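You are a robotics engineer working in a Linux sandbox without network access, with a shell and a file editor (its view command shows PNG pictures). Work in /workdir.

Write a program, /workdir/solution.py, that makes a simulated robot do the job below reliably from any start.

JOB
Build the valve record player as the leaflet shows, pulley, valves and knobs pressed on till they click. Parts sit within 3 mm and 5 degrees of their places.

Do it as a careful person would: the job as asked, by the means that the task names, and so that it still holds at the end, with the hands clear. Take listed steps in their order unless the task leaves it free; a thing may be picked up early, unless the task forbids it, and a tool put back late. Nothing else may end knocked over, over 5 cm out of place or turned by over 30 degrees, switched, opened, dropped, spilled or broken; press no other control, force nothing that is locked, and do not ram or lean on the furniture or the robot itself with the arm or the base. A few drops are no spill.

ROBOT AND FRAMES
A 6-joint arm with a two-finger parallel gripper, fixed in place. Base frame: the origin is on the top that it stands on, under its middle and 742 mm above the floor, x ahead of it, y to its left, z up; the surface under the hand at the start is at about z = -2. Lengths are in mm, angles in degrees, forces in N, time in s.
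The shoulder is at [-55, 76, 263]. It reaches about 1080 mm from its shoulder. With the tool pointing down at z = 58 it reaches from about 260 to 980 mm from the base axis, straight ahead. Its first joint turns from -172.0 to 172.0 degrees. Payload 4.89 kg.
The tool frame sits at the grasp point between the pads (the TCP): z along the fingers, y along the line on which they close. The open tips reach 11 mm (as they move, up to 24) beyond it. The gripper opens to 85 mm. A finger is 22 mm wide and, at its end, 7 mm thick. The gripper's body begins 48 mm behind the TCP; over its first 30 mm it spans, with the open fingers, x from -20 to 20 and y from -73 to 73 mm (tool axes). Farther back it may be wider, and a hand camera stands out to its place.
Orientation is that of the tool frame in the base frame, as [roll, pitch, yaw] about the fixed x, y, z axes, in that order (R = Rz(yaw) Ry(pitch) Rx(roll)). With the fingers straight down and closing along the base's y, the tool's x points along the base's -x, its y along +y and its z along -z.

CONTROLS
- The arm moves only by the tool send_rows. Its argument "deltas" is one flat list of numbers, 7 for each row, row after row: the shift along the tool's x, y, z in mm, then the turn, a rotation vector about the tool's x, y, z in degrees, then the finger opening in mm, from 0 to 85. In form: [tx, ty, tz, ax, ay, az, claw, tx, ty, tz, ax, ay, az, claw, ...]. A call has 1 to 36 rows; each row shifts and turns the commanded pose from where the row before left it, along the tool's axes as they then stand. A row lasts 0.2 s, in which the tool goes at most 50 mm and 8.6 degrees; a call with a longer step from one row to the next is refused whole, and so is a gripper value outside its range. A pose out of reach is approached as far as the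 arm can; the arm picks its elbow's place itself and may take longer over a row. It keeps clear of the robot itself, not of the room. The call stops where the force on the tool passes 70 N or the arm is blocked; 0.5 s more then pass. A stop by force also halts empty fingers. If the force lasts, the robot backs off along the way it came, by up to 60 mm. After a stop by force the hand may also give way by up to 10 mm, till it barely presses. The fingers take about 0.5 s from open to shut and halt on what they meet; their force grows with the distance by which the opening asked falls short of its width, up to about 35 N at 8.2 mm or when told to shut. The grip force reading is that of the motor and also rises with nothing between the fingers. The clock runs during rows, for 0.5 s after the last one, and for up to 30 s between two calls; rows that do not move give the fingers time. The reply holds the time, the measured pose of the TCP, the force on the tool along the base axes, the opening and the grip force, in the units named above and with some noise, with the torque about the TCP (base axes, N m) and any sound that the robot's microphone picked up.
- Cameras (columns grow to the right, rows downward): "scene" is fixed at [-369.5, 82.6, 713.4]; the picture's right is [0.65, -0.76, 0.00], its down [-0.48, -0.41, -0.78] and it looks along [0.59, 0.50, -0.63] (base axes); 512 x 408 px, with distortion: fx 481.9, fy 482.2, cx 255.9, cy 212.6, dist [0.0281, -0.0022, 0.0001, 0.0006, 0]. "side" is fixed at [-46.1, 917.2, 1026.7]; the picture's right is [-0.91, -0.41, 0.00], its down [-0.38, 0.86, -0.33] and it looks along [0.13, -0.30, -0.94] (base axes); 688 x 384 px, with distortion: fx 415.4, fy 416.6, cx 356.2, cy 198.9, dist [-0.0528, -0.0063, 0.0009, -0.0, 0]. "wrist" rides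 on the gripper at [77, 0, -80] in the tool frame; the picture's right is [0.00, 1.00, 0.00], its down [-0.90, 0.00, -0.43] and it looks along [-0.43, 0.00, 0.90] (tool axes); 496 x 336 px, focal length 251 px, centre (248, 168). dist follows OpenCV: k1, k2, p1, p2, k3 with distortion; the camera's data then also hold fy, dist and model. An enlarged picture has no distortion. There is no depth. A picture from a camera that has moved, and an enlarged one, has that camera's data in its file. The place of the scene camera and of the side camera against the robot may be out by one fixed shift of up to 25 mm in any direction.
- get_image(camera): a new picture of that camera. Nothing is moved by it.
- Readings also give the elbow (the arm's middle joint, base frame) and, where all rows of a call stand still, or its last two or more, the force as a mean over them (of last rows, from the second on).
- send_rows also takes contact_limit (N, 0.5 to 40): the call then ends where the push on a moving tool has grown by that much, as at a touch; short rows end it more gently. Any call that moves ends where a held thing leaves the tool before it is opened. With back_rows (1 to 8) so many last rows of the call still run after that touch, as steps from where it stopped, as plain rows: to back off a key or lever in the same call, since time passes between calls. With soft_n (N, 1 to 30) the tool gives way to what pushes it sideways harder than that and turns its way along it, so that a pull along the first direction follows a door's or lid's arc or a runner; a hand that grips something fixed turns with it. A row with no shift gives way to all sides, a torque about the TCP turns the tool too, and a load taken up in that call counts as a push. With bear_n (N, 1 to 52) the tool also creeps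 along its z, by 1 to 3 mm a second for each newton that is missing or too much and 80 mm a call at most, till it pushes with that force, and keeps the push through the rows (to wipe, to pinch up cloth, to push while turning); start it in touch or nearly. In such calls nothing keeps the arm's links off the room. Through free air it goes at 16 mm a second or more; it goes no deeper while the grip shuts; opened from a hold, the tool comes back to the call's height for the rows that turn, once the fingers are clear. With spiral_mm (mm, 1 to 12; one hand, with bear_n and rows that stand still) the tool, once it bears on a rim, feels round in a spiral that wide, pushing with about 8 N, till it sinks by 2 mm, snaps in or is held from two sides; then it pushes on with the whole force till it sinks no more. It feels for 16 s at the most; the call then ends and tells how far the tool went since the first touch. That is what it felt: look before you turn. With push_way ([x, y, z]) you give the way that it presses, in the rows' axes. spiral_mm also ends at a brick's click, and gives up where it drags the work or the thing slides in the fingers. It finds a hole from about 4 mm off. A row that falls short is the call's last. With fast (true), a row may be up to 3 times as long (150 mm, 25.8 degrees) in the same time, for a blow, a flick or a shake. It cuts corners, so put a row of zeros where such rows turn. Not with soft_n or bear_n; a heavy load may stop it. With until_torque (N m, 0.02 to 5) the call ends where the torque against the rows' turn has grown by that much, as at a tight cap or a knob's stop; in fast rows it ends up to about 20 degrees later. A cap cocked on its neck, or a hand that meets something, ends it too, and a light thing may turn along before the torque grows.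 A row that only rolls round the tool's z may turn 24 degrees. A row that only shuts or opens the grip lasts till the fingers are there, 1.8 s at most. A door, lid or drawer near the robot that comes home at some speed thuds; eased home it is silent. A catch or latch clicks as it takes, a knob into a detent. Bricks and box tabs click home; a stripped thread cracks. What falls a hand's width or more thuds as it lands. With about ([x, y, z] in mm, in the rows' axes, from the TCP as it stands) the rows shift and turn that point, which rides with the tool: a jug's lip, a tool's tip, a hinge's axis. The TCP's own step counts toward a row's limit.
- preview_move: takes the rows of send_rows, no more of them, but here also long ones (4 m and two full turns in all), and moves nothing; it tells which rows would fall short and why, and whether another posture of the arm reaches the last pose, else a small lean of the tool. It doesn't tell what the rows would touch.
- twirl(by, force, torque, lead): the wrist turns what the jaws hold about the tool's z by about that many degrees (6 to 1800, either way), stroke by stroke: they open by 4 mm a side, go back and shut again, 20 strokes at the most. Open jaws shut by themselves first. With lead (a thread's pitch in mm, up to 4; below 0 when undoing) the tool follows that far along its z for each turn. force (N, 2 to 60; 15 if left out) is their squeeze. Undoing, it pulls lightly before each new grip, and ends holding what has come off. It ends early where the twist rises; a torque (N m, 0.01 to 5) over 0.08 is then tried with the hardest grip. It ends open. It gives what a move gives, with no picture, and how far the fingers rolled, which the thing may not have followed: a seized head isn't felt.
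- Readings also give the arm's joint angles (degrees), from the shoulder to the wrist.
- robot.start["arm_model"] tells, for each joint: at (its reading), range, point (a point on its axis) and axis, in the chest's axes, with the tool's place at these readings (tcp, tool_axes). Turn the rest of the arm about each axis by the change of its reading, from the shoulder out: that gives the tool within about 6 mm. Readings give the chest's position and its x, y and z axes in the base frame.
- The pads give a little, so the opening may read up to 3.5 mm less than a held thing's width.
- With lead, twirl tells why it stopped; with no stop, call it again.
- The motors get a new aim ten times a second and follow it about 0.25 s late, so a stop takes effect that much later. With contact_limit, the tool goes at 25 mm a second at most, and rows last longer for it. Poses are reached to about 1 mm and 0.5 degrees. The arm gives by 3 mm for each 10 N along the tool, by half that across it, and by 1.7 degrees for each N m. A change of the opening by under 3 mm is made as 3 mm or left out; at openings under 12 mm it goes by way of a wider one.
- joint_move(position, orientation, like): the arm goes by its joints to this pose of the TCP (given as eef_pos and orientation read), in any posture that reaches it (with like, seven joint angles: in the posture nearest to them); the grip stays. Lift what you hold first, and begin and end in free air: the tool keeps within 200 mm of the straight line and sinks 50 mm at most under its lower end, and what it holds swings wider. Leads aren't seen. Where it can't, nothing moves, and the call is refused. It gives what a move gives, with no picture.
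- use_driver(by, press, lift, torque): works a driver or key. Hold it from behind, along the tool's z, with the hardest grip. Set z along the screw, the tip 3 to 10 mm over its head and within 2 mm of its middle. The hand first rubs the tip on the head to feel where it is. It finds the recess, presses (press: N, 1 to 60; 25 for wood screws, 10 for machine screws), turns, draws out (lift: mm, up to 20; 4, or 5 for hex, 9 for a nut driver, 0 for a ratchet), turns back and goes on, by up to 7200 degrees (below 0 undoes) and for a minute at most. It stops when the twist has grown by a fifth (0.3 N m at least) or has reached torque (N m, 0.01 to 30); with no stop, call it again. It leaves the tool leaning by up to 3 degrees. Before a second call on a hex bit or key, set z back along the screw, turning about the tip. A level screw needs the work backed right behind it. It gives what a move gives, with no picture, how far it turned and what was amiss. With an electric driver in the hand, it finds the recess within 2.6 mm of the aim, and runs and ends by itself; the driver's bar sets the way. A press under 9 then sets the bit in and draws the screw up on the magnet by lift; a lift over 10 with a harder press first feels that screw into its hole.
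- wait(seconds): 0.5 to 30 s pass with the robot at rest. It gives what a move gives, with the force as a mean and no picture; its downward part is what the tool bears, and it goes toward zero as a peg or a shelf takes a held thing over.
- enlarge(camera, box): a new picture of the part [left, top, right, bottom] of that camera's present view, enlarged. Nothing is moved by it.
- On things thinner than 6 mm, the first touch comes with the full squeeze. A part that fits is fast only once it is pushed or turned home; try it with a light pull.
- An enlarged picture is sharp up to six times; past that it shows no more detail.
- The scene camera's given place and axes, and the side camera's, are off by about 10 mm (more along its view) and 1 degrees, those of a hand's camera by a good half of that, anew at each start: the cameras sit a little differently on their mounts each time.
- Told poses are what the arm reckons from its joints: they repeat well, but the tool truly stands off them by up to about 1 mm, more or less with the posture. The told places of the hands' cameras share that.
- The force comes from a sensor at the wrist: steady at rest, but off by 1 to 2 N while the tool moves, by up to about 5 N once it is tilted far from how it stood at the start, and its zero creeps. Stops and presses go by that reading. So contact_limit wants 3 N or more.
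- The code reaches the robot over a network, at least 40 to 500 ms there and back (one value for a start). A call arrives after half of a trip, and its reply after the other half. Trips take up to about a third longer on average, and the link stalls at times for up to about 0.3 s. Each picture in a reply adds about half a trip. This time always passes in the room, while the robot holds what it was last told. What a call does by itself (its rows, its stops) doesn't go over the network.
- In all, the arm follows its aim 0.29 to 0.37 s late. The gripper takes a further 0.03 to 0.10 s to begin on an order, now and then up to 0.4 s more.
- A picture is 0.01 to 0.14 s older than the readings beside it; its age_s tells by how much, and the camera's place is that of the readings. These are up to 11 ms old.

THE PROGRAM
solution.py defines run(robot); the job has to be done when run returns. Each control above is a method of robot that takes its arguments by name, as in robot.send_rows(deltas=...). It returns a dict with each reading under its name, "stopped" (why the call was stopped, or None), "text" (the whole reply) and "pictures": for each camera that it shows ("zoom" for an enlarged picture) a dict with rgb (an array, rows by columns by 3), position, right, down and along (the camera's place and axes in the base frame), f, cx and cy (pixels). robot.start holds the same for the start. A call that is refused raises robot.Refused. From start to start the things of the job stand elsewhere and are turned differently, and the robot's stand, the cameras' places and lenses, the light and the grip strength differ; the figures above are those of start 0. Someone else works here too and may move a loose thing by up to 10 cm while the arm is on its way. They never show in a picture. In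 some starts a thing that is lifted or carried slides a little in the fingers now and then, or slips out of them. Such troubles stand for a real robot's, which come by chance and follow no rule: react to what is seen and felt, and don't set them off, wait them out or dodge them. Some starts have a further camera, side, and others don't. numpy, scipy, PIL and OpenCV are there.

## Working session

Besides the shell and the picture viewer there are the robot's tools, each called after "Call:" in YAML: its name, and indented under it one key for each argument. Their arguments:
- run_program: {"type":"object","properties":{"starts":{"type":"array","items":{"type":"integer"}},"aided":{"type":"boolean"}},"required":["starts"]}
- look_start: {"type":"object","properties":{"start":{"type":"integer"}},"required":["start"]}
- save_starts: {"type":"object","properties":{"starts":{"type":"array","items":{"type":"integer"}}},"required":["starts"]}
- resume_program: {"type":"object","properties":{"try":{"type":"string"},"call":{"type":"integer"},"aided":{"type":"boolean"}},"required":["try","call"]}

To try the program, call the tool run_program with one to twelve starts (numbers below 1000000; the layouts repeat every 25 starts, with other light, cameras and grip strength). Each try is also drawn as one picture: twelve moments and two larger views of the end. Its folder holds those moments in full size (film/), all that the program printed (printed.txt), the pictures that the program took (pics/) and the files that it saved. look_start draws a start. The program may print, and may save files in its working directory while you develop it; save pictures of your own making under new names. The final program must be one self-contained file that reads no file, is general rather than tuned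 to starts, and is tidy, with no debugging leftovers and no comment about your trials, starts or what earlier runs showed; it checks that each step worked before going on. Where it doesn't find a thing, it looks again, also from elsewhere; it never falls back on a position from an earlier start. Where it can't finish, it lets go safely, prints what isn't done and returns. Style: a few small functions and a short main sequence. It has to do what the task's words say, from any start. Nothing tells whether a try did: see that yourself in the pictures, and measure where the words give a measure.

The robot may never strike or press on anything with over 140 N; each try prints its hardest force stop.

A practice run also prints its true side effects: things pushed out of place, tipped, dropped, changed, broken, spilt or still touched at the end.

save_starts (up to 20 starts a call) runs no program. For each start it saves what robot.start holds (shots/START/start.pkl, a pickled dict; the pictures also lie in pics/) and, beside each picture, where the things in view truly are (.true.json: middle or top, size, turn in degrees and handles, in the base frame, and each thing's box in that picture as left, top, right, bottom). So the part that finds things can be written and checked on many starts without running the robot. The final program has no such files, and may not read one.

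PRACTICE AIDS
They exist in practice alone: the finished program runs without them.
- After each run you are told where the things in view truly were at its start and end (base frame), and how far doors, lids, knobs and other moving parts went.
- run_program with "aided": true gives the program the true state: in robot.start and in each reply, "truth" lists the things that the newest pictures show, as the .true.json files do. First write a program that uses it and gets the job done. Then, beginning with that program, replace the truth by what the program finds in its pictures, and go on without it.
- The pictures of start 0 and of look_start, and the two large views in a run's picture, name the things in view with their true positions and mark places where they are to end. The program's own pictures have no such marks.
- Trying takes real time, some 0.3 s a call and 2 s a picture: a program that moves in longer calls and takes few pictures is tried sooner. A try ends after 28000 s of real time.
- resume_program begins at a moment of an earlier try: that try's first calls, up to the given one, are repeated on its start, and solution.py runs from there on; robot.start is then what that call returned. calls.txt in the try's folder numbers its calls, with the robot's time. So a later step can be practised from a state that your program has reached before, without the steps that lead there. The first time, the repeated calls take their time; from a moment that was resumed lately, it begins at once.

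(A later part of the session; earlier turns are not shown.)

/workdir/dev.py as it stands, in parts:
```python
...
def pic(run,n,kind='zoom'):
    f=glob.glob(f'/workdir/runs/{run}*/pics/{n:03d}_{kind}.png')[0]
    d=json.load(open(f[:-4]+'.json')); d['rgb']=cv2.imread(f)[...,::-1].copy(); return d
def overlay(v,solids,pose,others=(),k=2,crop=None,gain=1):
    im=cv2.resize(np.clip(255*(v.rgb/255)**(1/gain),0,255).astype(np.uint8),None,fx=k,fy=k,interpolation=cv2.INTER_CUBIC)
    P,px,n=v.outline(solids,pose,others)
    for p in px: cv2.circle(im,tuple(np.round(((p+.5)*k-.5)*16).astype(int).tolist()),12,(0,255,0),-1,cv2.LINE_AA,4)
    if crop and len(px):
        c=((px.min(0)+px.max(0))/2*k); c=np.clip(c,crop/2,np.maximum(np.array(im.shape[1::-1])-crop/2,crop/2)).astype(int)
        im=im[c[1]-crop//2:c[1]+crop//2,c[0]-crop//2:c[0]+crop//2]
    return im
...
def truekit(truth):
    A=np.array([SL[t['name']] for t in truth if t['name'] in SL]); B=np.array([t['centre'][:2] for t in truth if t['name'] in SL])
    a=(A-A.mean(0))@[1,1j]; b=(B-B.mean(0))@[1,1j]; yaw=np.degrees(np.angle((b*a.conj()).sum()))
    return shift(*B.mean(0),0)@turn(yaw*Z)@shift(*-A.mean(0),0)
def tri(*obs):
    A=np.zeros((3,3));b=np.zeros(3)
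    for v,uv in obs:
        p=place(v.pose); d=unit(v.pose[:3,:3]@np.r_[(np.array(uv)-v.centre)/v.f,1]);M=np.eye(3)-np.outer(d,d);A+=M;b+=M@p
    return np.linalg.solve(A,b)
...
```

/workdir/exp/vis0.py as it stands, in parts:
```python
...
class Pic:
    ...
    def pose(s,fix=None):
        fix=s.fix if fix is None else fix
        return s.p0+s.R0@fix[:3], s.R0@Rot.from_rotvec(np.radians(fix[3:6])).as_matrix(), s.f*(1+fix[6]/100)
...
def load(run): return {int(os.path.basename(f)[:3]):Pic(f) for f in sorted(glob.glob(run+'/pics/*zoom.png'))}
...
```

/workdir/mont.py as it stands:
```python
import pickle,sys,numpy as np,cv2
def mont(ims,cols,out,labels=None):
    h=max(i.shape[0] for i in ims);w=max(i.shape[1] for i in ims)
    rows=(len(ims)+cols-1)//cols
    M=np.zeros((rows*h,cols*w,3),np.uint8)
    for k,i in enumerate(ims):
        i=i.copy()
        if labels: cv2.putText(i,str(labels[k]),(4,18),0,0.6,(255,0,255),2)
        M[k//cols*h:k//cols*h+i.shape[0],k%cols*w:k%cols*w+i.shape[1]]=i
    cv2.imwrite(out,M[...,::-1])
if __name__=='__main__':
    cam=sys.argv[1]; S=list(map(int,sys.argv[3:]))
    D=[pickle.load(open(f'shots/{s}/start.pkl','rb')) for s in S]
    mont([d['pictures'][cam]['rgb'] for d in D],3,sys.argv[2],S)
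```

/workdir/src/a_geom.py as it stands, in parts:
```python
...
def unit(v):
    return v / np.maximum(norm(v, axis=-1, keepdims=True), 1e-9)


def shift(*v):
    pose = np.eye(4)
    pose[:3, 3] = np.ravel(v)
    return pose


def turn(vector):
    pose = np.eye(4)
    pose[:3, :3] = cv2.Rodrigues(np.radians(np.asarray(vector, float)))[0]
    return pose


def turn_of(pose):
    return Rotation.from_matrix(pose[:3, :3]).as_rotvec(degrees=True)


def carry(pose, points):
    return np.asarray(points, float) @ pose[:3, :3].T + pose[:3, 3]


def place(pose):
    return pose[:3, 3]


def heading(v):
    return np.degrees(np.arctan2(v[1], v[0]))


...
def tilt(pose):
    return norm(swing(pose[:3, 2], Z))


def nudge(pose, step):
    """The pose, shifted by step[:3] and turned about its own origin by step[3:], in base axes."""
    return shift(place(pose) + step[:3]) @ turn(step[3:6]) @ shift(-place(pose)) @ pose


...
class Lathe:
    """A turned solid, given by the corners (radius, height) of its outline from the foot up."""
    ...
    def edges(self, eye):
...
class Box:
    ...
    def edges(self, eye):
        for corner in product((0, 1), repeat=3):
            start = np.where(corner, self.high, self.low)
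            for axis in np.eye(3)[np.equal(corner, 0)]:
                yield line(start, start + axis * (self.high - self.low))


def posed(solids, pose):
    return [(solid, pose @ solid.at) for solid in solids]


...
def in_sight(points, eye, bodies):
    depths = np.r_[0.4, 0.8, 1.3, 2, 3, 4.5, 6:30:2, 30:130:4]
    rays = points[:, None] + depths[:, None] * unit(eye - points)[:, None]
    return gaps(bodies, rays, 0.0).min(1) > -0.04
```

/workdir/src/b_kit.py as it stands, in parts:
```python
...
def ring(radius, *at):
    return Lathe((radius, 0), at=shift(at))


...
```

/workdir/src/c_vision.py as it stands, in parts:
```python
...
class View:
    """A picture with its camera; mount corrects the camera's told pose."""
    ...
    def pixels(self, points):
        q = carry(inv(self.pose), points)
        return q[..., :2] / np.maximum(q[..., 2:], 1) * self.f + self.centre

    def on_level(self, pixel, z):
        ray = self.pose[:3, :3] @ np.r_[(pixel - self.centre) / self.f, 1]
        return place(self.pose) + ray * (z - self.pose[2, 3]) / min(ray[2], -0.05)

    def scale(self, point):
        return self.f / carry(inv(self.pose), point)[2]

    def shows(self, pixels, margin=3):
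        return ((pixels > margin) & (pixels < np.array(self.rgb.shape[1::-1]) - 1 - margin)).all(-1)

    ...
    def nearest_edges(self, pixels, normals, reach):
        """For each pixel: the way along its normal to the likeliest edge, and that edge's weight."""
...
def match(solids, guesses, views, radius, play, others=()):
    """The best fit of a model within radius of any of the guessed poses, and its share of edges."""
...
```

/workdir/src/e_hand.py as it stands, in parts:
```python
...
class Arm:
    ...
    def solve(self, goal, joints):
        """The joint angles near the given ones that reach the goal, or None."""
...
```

View /workdir/v/a.png

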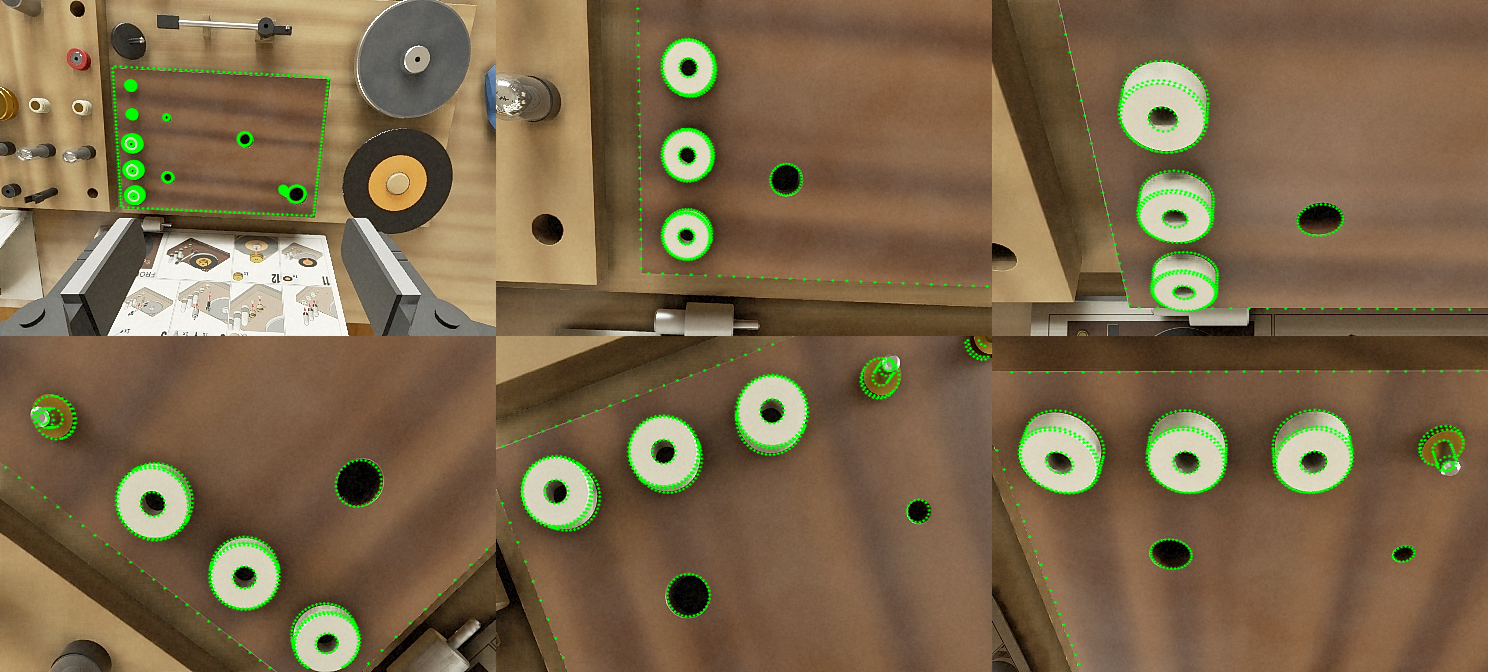

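```bash
cd /workdir; cat >> dev.py <<'E'
def bundle(make,x,views,prior,reaches=(1.5,1,.7,.5,.35,.25,.25)):
    "make(x)->(solids,[poses],[mounts or None]); least squares on edges"
    x=np.array(x,float); x0=x.copy(); prior=np.broadcast_to(np.array(prior,float),x.shape)
    def pts(x,counts=None):
        S,Ts,Ms=make(x); out=[];cs=[]
        for i,(v,T) in enumerate(zip(views,Ts)):
            if Ms: v.pose=v.told@Ms[i]
            B=posed(S,T); pc=[(carry(at,p),t@at[:3,:3].T) for s,at in B for p,t in s.edges(carry(inv(at),place(v.pose)))]
            out.append([np.concatenate(a) for a in zip(*pc)]+[B])
        return out
    for reach in reaches:
        x+=1e-3*np.random.rand(len(x))
        P=pts(x); m=[]
        for v,(p,t,B) in zip(views,P):
            px=v.pixels(p); seen=v.shows(px,6)&in_sight(p,place(v.pose),B+v.screens)
            n=unit(v.pixels(p+.1*t)-px)[:,::-1]*[1,-1]; span=max(1.5,reach*v.scale(p[seen].mean(0)))
            w,wt=v.nearest_edges(px[seen],n[seen],span); m.append((seen,px[seen]+w[:,None]*n[seen],n[seen]/span,wt))
        def res(x): return np.concatenate([((v.pixels(p[s])-e)*n).sum(1) for v,(p,t,B),(s,e,n,wt) in zip(views,pts(x),m)])
        W=np.concatenate([a[-1] for a in m]); r=res(x); J=np.array([(res(x+1e-6*e)-r)/1e-6 for e in np.eye(len(x))]); d=np.zeros(len(x))
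        for _ in range(6):
            t=J*W/(1+(2*(r+d@J))**2)**2
            d=-np.linalg.solve(t@J.T+np.diag(1/prior**2),t@r+(x-x0)/prior**2)
        x=x+d
    pts(x); print('share',np.mean(W*(abs(r+d@J)<.8)).round(2),'med',np.median(abs(r+d@J)).round(2))
    return x
E
cat > t6.py <<'E'
from dev import *
runs={'005':[2,4,7,9,12,14,16,19,21,24,26,28,31,33,35,37],'007_start21':[3,5,8,10,13,15,18,25,60,63,70]}
views=[];ri=[]
for i,r in enumerate(runs):
    for n in runs[r]: views.append(View(pic(r,n))); ri.append(i)
L=pickle.load(open('runs/007_start21/log.pkl','rb'))
K=[shift(272.26,661.01,0)@turn(-93.945*Z),L['kit']]; M=[shift(-6.07,-3.44,-1.8)@turn([-0.06,0.27,0.11]),L['mount']]
D=dict(sr=12.5,sh=9,sr2=12,sh2=9.6,sb=4.3,sx=173.5,sy=56.5,sp=42,kr=7,kh=3,kp=3,kh2=13.8,kt=1.8,kh3=15,ky=-30,ur=5,uh=15,up=2.5,uh2=26,ut=1.3,uh3=27,ux=-66,uy=77.5,b0=10.3,b1=14.3,mx=-88.5,my=86,b2=8.3,px=121.5,py=67.5,b3=4.3,ry=-27.5,x0=-120.5,x1=199.5,y0=-97.5,y1=122.5)
n=len(D)
def make(x):
    d=NS(**dict(zip(D,x)))
    S=[Lathe((d.sr,0),(d.sr,d.sh),(d.sr2,d.sh2),(d.sb,d.sh2),at=shift(d.sx,d.sy+k*d.sp,47)) for k in(-1,0,1)]
    S+=[Lathe((d.kr,0),(d.kr,d.kh),(d.kp,d.kh),(d.kp,d.kh2),(d.kt,d.kh3),at=shift(d.sx,d.ky-k*d.sp,47)) for k in(0,1)]
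    S+=[Lathe((d.ur,0),(d.ur,d.uh),(d.up,d.uh),(d.up,d.uh2),(d.ut,d.uh3),at=shift(d.ux,d.uy,47))]
    S+=[ring(d.b0,0,0,47),ring(d.b1,d.mx,d.my,47),ring(d.b2,d.px,d.py,47),ring(d.b3,d.px,d.ry,47),Box((d.x0,d.x1),(d.y0,d.y1),(-100,47))]
    y=x[n:n+24].reshape(2,12); e=x[n+24:].reshape(-1,3)
    return S,[shift(e[j])@nudge(K[i],y[i,6:]) for j,i in enumerate(ri)],[nudge(M[i],y[i,:6]) for i in ri]
x=bundle(make,np.r_[list(D.values()),np.zeros(24+3*len(views))],views,np.r_[[3]*n,[9]*24,[.25]*3*len(views)],(2,1.5,1,.7,.5,.35,.25,.25))
print({k:round(float(v),2) for k,v in zip(D,x)}); print(x[n:n+24].reshape(2,12)); print(x[n+24:].reshape(-1,3).T)
S,T,Ms=make(x); y=x[n:n+24].reshape(2,12)
pickle.dump([(nudge(K[i],y[i,6:]),nudge(M[i],y[i,:6])) for i in (0,1)],open('v/cal.pkl','wb'))
E=inv(truekit(L['truth']))@T[-1]; print(place(E),turn_of(E))
mont([overlay(views[j],S,T[j],crop=500,gain=1.4) for j in (15,24,25)],3,'v/a.png')
E
python3 t6.py
```

```text
share 0.84 med 0.14
{'sr': 12.62, 'sh': 9.06, 'sr2': 12.64, 'sh2': 9.08, 'sb': 4.02, 'sx': 173.65, 'sy': 56.34, 'sp': 42.05, 'kr': 7.03, 'kh': 2.61, 'kp': 2.99, 'kh2': 13.5, 'kt': 1.92, 'kh3': 14.66, 'ky': -29.71, 'ur': 5.0, 'uh': 14.14, 'up': 2.51, 'uh2': 25.62, 'ut': 2.05, 'uh3': 25.32, 'ux': -65.64, 'uy': 77.92, 'b0': 10.24, 'b1': 14.32, 'mx': -88.38, 'my': 86.11, 'b2': 8.16, 'px': 121.72, 'py': 67.2, 'b3': 4.21, 'ry': -27.8, 'x0': -120.59, 'x1': 199.55, 'y0': -96.91, 'y1': 122.18}
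[[ 0.01 -0.07  0.11 -0.01  0.   -0.07 -0.15  0.04  0.11 -0.06  0.09  0.08]
 [ 1.3  -0.2   1.27 -0.03 -0.54  0.84  2.94  1.16 -0.49 -0.19 -0.15 -1.05]]
[[ 0.13 -0.01 -0.07 -0.05 -0.06 -0.08  0.04 -0.01 -0.03 -0.02 -0.01 -0.04  0.04  0.09 -0.05  0.15 -0.07  0.05  0.22  0.21 -0.01 -0.02 -0.11 -0.16  0.05 -0.09 -0.08]
 [ 0.11 -0.07 -0.09  0.06  0.05 -0.03  0.07  0.03 -0.09  0.01 -0.01 -0.05 -0.09 -0.03 -0.01  0.15 -0.08 -0.01 -0.18  0.1   0.03  0.15 -0.01  0.1  -0.12  0.01  0.02]
 [ 0.01  0.05 -0.1  -0.13 -0.    0.06  0.09  0.08 -0.1  -0.05  0.   -0.    0.08  0.04 -0.01 -0.01  0.09  0.03 -0.09 -0.02 -0.06  0.13  0.02  0.02 -0.09 -0.19  0.17]]
[ 0.75 -0.26  0.11] [ 0.01 -0.25  0.01]
```

View /workdir/v/a.png

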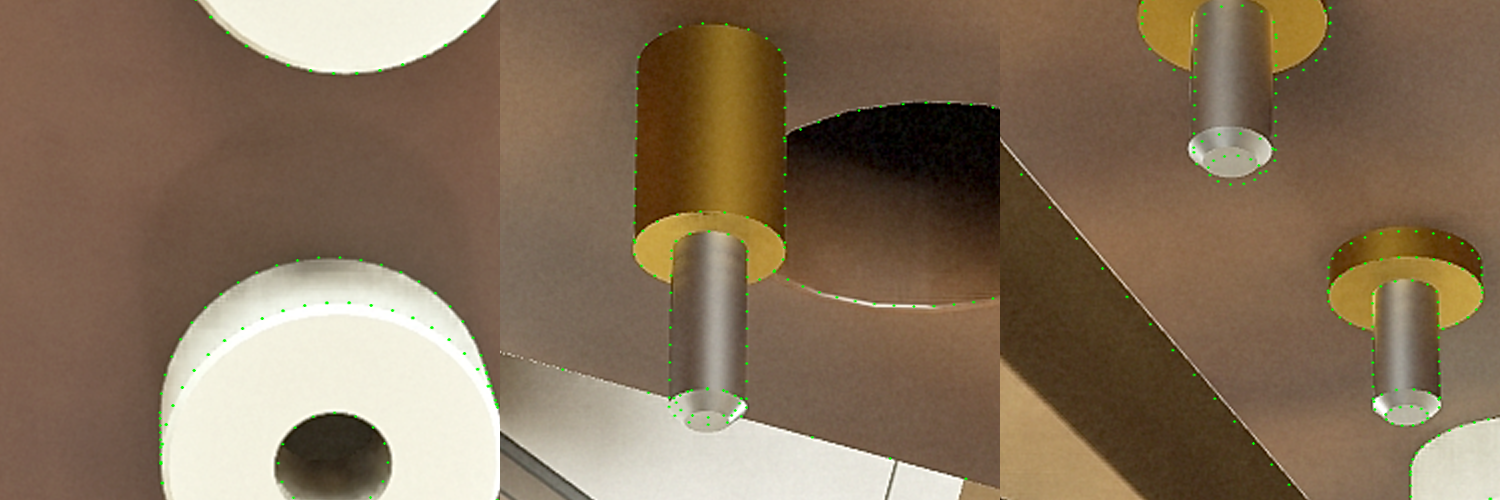

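```bash
cd /workdir; cat > t7.py <<'E'
from dev import *
(K0,M0),(K,M)=pickle.load(open('v/cal.pkl','rb')); L=pickle.load(open('runs/007_start21/log.pkl','rb'))
V={n:View(pic('007_start21',n),M) for n in (3,20,23,25,28,30,33,35,38,40,43,45,47,50,53,55,58,60,63,65,68,70,89)}
for n in (26,35,37,74,76,78,81,69,51,42,44,46,53,55,58,49,40,60,62,64,67,71): V[100+n]=View(pic('005',n),M0)
K=truekit(L['truth']); K0=shift(place(K0))@turn(heading(K0[:3,0])*Z)
k=lambda p:carry(inv(K),p)
T=lambda *o:k(tri(*[(V[a],(b,c)) for a,b,c in o]))
O=lambda a,b,c,z:k(V[a].on_level(np.array([b,c]),z))
print('leaf foot R',T((43,238,88),(45,285,61),(47,131,67)),'top R',T((43,232,245),(45,287,218),(47,127,230)))
print('leaf foot L',T((43,457,91),(47,355,70)), 'near',O(38,10,197,-2),O(38,490,217,-2),O(25,207,304,-2),O(20,145,138,-2),O(40,225,335,-2))
print('guest foot L',T((43,167,74),(45,215,47),(50,306,154)),'top',T((43,112,231),(45,211,212),(47,38,224)), 'foot far',O(43,0,72,0))
print('board front',O(23,0,104,7),O(23,495,112,7),'back',O(20,199,10,7),O(38,400,100,7),'right',O(50,281,152,7),'left',O(3,435,220,7))
print('block1',O(58,158,102,7),O(58,184,105,7),O(58,150,160,22),'block2',O(58,346,146,7),O(58,405,159,7),O(58,314,191,19))
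v=V[89]; H=L['log'][-1][0]; print(L['log'][-1][1])
for uv in (153,90),(120,90),(348,90),(381,90),(111,263),(66,263),(377,263),(423,263):
    p=carry(inv(H),place(v.pose)); d=inv(H)[:3,:3]@v.pose[:3,:3]@np.r_[(np.array(uv)-v.centre)/v.f,1]; print(p+d*(11-p[0])/d[0],end=' ')
print()
I=[]
def job(name,mk,x,ns,prior=1):
    x=bundle(lambda x:(*mk(x),None),x,[V[n] for n in ns],prior); print(name,x)
    for n,P in zip(ns[:1],mk(x)[1]): I.append(overlay(V[n],mk(x)[0],P,crop=540,gain=1.5))
job('platter',lambda x:([Lathe((85,x[0]),(85,x[1]),(x[2],x[3]),(x[4],x[3]),(x[5],x[3]),(x[6],x[14]),(x[6],x[7]),(x[8],21),(x[9],21))],[K@shift(x[10],x[11],x[15]),K0@shift(x[12],x[13],23)]),[1,9,83.8,10.5,82,19.5,17.8,19.5,16.5,4,-245,-132,-245,-132,10.6,23],[55,178])
job('record',lambda x:([Lathe((87.5,0),(87.5,2),(x[0],2),(x[1],2),(x[2],2),(x[2],x[3]),(x[4],x[5]))],[K@shift(x[6],x[7],47),K0@shift(x[8],x[9],47)]),[46,19,17.5,3.9,15.5,6,-245,56,-245,56],[53,181])
job('motor',lambda x:([Lathe((14,x[0]),(14,x[1]),(x[2],x[3]),(x[4],x[3]),(x[4],x[5]),(2,x[5]),(2,x[6]),(x[7],49))],[K0@shift(x[8],x[9],35)]*2),[1,33,13,34,5,39,48,1,320,-177.3],[142,149],[1]*8+[.1,.1])
job('knob',lambda x:([Lathe((11,x[0]),(11,x[1]),(x[2],16),(x[3],16))],[K0@shift(x[4],x[5],35),K0@shift(x[4]+65,x[5],35)]),[.5,14.5,9.5,7.2,255,-37.3],[153,155])
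job('weight',lambda x:([Lathe((26,x[0]),(26,x[1]),(26,x[2]),(x[3],20),(x[4],20))],[K0@shift(x[5],x[6],35)]),[1,9,19,25,4.1,385,-37.3],[158])
A=lambda x:[Lathe((12,0),(12,x[0]),(x[1],x[0])),Lathe((x[2],12),(x[2],x[3]),at=shift(0,0,x[4])@turn(90*Y)),Box((x[3],160),(-x[5],x[5]),(x[6],x[7])),Box((-40,-11),(-x[8],x[8]),(0,x[9])),Lathe((2.2,x[9]),(2.2,18),(1.2,19),at=shift(x[10],0,0))]
job('arm',lambda x:(A(x),[K@shift(x[11],x[12],x[15]),K0@shift(x[13],x[14],19),K0@shift(x[13],x[14],19)]),[16,3.3,3.8,128,11,8,9,13,5,5,-32,-20,-167,-20,-167,19],[58,174,176])
S={'bearing':[Lathe((4.3,0),(9,0),(10,1),(10,22),(14,22),(14,29.3),(13.3,30),(4.3,30))],'hub':[Lathe((2.7,0),(4,1.3),(4,26),(25,26),(25,34.3),(24.3,35),(3.6,35),(3.6,69.5),(2.1,71))],'pillar':[Lathe((6.5,0),(8,1.5),(8,20),(13,20),(13,49),(12,50),(3,50),(3,65.8),(1.8,67))]}
for name,ns,h in ('bearing',(30,28),15),('hub',(35,33),35.5),('pillar',(38,40),33.5):
    t=[t for t in L['truth'] if name in t['name']][0]; t0=time.time()
    P,sh=match(S[name],[shift(t['centre'])@turn(a*Z)@turn(t['tilt']*Y)@shift(0,0,-h) for a in range(0,360,15)],[V[n] for n in ns],12,(9,9,2,9,9,9))
    print(name,carry(P,h*Z)-t['centre'],tilt(P),sh,time.time()-t0,k(carry(P,h*Z))); I.append(overlay(V[ns[0]],S[name],P,crop=540,gain=1.5))
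mont(I,3,'v/a.png')
E
python3 t7.py
```

```text
leaf foot R [263.86 177.02   4.65] top R [262.13 328.14 262.06]
leaf foot L [-155.26  174.68    5.03] near [233.01 176.2   -2.  ] [ 95.09 178.17  -2.  ] [264.98 177.47  -2.  ] [262.76 178.05  -2.  ] [106.55 193.68  -2.  ]
guest foot L [395.62 154.44   9.39] top [398.28 297.72 267.86] foot far [710.32 157.15   0.  ]
board front [ 421.18 -222.7     7.  ] [  52.78 -223.42    7.  ] back [324.77 146.34   7.  ] [125.23 146.31   7.  ] right [430.41 137.49   7.  ] left [-352.88  132.12    7.  ]
block1 [  75.21 -181.34    7.  ] [  65.66 -183.12    7.  ] [  74.2  -164.48   22.  ] block2 [  -5.91 -181.08    7.  ] [ -35.88 -181.54    7.  ] [  -0.9 -160.1   19. ]
25.2
[ 11.   -14.1   20.73] [ 11.   -18.98  20.72] [11.   14.69 20.76] [11.   19.56 20.77] [ 11.   -13.91 -13.3 ] [ 11.   -18.73 -13.31] [ 11.    14.52 -13.23] [ 11.    19.43 -13.22] 
share 0.76 med 0.16
platter [   0.78    8.94   85.05   10.99   82.53   18.65   18.77   19.64   17.56    3.84 -244.23 -131.97 -245.13 -131.62   11.11   23.4 ]
share 0.87 med 0.15
record [  46.03   19.36   17.63    3.94   15.46    6.02 -245.54   56.54 -245.23   56.1 ]
share 0.78 med 0.25
motor [   1.1    32.65   12.96   33.7     4.92   37.63   47.84    0.99  319.8  -177.33]
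share 0.82 med 0.15
knob [  0.35  13.72   9.5    7.07 254.68 -37.72]
share 0.7 med 0.17
weight [  0.81   9.65  19.09  24.85   3.97 384.77 -38.14]
share 0.71 med 0.23
arm [  17.18    3.23    3.91  128.77   10.78    7.89    8.32   14.1     5.62    5.59  -31.64  -20.1  -167.27  -20.5  -167.44   18.86]
bearing [ 0.09 -0.01 -0.04] 1.3688325600555087 0.65906954 0.4184727668762207 [ 154.3  -244.25   12.96]
hub [-0.65 -0.15 -0.39] 49.91803724643533 0.71674585 0.5066957473754883 [ 181.   -138.24   31.61]
pillar [-1.35  2.52 -0.02] 89.93030932629951 0.34445 0.5107541084289551 [161.75 163.89  10.98]
```

View /workdir/v/a.png

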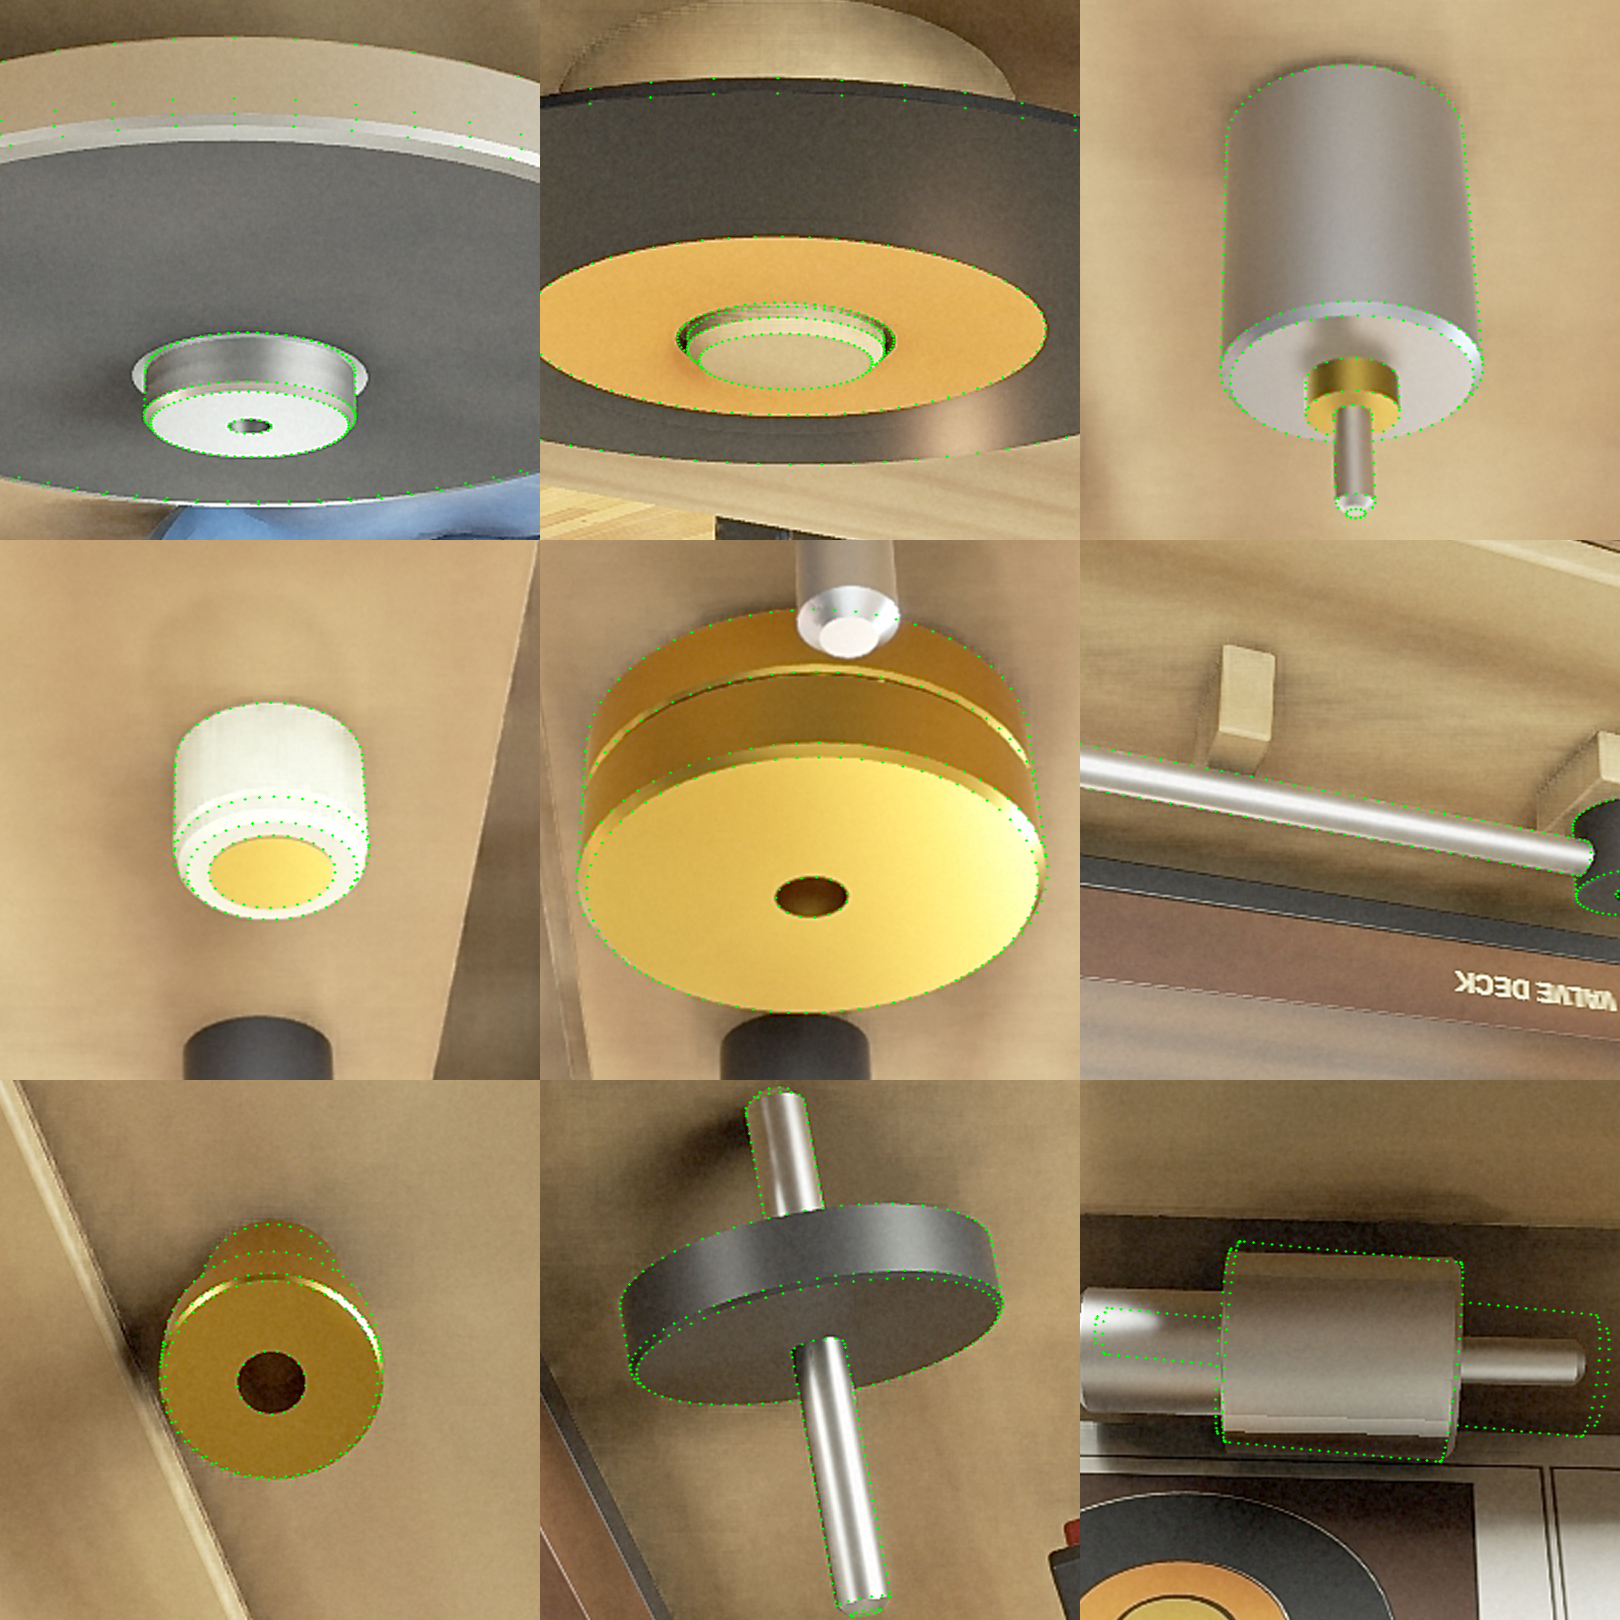

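```bash
cd /workdir && ls && wc -l src/*.py && cat src/a_geom.py src/b_kit.py
```

```text
dev.py
exp
mont.py
mp.py
mq.py
pics
runs
shots
solution.py
src
start0
t1.py
t2.py
t3.py
t4.py
t5.py
t6.py
t7.py
tr.py
v
  148 src/a_geom.py
   30 src/b_kit.py
  124 src/c_vision.py
   31 src/d_kitfind.py
  150 src/e_hand.py
   31 src/f_bench.py
  514 total
"""Builds the valve record player in the leaflet's order.

The kit is described by simple solids. They are fitted to edges in the hand camera's pictures (to
find a part, to see how it sits in the fingers, to find its seat and to check the result), and they
are the obstacles when a grip or a viewpoint is chosen. Poses are 4 x 4 matrices in the base frame,
lengths are in mm and angles in degrees.
"""
from dataclasses import dataclass
from functools import lru_cache
from itertools import product

import cv2
import numpy as np
from numpy.linalg import inv, norm
from scipy.optimize import least_squares
from scipy.spatial.transform import Rotation

X, Y, Z = np.eye(3)


class Trouble(Exception):
    """A step did not work out."""


# ---------------------------------------------------------------- poses

def unit(v):
    return v / np.maximum(norm(v, axis=-1, keepdims=True), 1e-9)


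def shift(*v):
    pose = np.eye(4)
    pose[:3, 3] = np.ravel(v)
    return pose


def turn(vector):
    pose = np.eye(4)
    pose[:3, :3] = cv2.Rodrigues(np.radians(np.asarray(vector, float)))[0]
    return pose


def turn_of(pose):
    return Rotation.from_matrix(pose[:3, :3]).as_rotvec(degrees=True)


def carry(pose, points):
    return np.asarray(points, float) @ pose[:3, :3].T + pose[:3, 3]


def place(pose):
    return pose[:3, 3]


def heading(v):
    return np.degrees(np.arctan2(v[1], v[0]))


def wrap(angle):
    return (angle + 180) % 360 - 180


def swing(a, b):
    """The shortest turn that takes direction a to direction b, as a rotation vector."""
    axis = np.cross(a, b)
    return unit(axis if norm(axis) > 1e-6 else Y) * np.degrees(np.arctan2(norm(axis), a @ b))


def tilt(pose):
    return norm(swing(pose[:3, 2], Z))


def nudge(pose, step):
    """The pose, shifted by step[:3] and turned about its own origin by step[3:], in base axes."""
    return shift(place(pose) + step[:3]) @ turn(step[3:6]) @ shift(-place(pose)) @ pose


# ---------------------------------------------------------------- solids

def line(a, b):
    count = int(np.clip(norm(b - a) / 1.2, 2, 40))
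    along = (np.arange(count)[:, None] + 0.5) / count
    return a + along * (b - a), np.tile(unit(b - a), (count, 1))


class Lathe:
    """A turned solid, given by the corners (radius, height) of its outline from the foot up."""

    def __init__(self, *outline, at=np.eye(4)):
        self.r, self.z = np.array(outline, float).T
        self.at = at
        self.low = np.array([-self.r.max(), -self.r.max(), self.z[0]])
        self.high = np.array([self.r.max(), self.r.max(), self.z[-1]])

    def gap(self, p):
        z = p[..., 2]
        radius = np.interp(np.clip(z, self.z[0] + 1e-3, self.z[-1] - 1e-3), self.z, self.r)
        return np.maximum(np.hypot(p[..., 0], p[..., 1]) - radius, np.maximum(self.z[0] - z, z - self.z[-1]))

    def edges(self, eye):
        for r, z in zip(self.r, self.z):
            a = np.linspace(0, 2 * np.pi, int(np.clip(4 * r, 12, 72)), endpoint=False)
            yield np.c_[r * np.cos(a), r * np.sin(a), z + 0 * a], np.c_[-np.sin(a), np.cos(a), 0 * a]
        for r0, z0, r1, z1 in zip(self.r, self.z, self.r[1:], self.z[1:]):
            if z1 - z0 > 2:
                cosine = (r0 + (eye[2] - z0) * (r1 - r0) / (z1 - z0)) / max(np.hypot(*eye[:2]), 1e-6)
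                for side in (-1, 1) if abs(cosine) < 1 else ():
                    a = np.arctan2(eye[1], eye[0]) + side * np.arccos(cosine)
                    out = np.array([np.cos(a), np.sin(a), 0])
                    yield line(r0 * out + z0 * Z, r1 * out + z1 * Z)


class Box:
    def __init__(self, xs, ys, zs, at=np.eye(4)):
        self.low, self.high = np.sort(np.array([xs, ys, zs], float)).T
        self.at = at

    def gap(self, p):
        return np.maximum(self.low - p, p - self.high).max(-1)

    def edges(self, eye):
        for corner in product((0, 1), repeat=3):
            start = np.where(corner, self.high, self.low)
            for axis in np.eye(3)[np.equal(corner, 0)]:
                yield line(start, start + axis * (self.high - self.low))


def posed(solids, pose):
    return [(solid, pose @ solid.at) for solid in solids]


def gaps(bodies, points, far=12.0):
    """How far each point lies outside the nearest of the posed solids, up to far."""
    flat = points.reshape(-1, 3)
    result = np.full(len(flat), far)
    corners = np.array(list(product(*zip(flat.min(0), flat.max(0)))))
    for solid, pose in bodies:
        back = inv(pose)
        hull = carry(back, corners)
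        if (hull.min(0) < solid.high + far).all() and (hull.max(0) > solid.low - far).all():
            result = np.minimum(result, solid.gap(carry(back, flat)))
    return result.reshape(points.shape[:-1])


def in_sight(points, eye, bodies):
    depths = np.r_[0.4, 0.8, 1.3, 2, 3, 4.5, 6:30:2, 30:130:4]
    rays = points[:, None] + depths[:, None] * unit(eye - points)[:, None]
    return gaps(bodies, rays, 0.0).min(1) > -0.04


# ---------------------------------------------------------------- the kit
# Its frame: origin under the plinth's main bore, x towards the tray, y towards the leaflet.

OAK, WALNUT, ORANGE, BLACK, SLATE = (150, 110, 62), (85, 48, 34), (215, 135, 50), (32, 28, 26), (72, 68, 66)
BRASS, STEEL, RED, CREAM = (150, 100, 18), (135, 125, 118), (180, 42, 38), (215, 205, 175)


def ring(radius, *at):
    return Lathe((radius, 0), at=shift(at))


TABLE = Box((-900, 900), (-900, 900), (-60, -2))
BOARD = Box((-350, 425), (-232, 140), (-9, 7))
TRAY = Box((228.3, 415.6), (-209, 134.7), (0, 35))
PLINTH = Box((-120.5, 199.5), (-97.5, 122.5), (0, 47))
SOCKETS = [Lathe((13, 0), (13, 9.4), (12.4, 10), (4.3, 10), at=shift(173.5, y, 47)) for y in (98.5, 56.5, 14.5)]
SHAFTS = [Lathe((7, 0), (7, 2), (3, 2), (3, 10.8), (1.8, 12), at=shift(173.5, y, 47)) for y in (-29.5, -71.5)]
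STUD = Lathe((5, 0), (5, 13), (2.5, 13), (2.5, 25), (1.5, 26), at=shift(-66, 78, 47))
BORES = [ring(10.3, 0, 0, 47), ring(14.3, -88.5, 86, 47), ring(8.3, 121.5, 67.5, 47), ring(4.3, 121.5, -27.5, 47)]
FITTINGS = SOCKETS + SHAFTS + [STUD] + BORES
STANDS = [Lathe((35, 7), (35, 47), (17, 47), (17, 53), at=shift(-245, 56, 0)),
          Lathe((50, 7), (50, 23), at=shift(-245, -132, 0))]
LEAFLETS = [Box((-120, 330), (0, 150), (0, 330), at=shift(0, 165, -2) @ turn(-30 * X)),
            Box((380, 820), (0, 150), (0, 330), at=shift(0, 145, -2) @ turn(-30 * X))]
FIXTURES = [TABLE, BOARD, TRAY, PLINTH, STUD] + SOCKETS + SHAFTS + STANDS + LEAFLETS

from types import SimpleNamespace as NS
PLATTER=NS(home=shift(-245,-132,23)); RECORD=NS(home=shift(-245,56,47))
```

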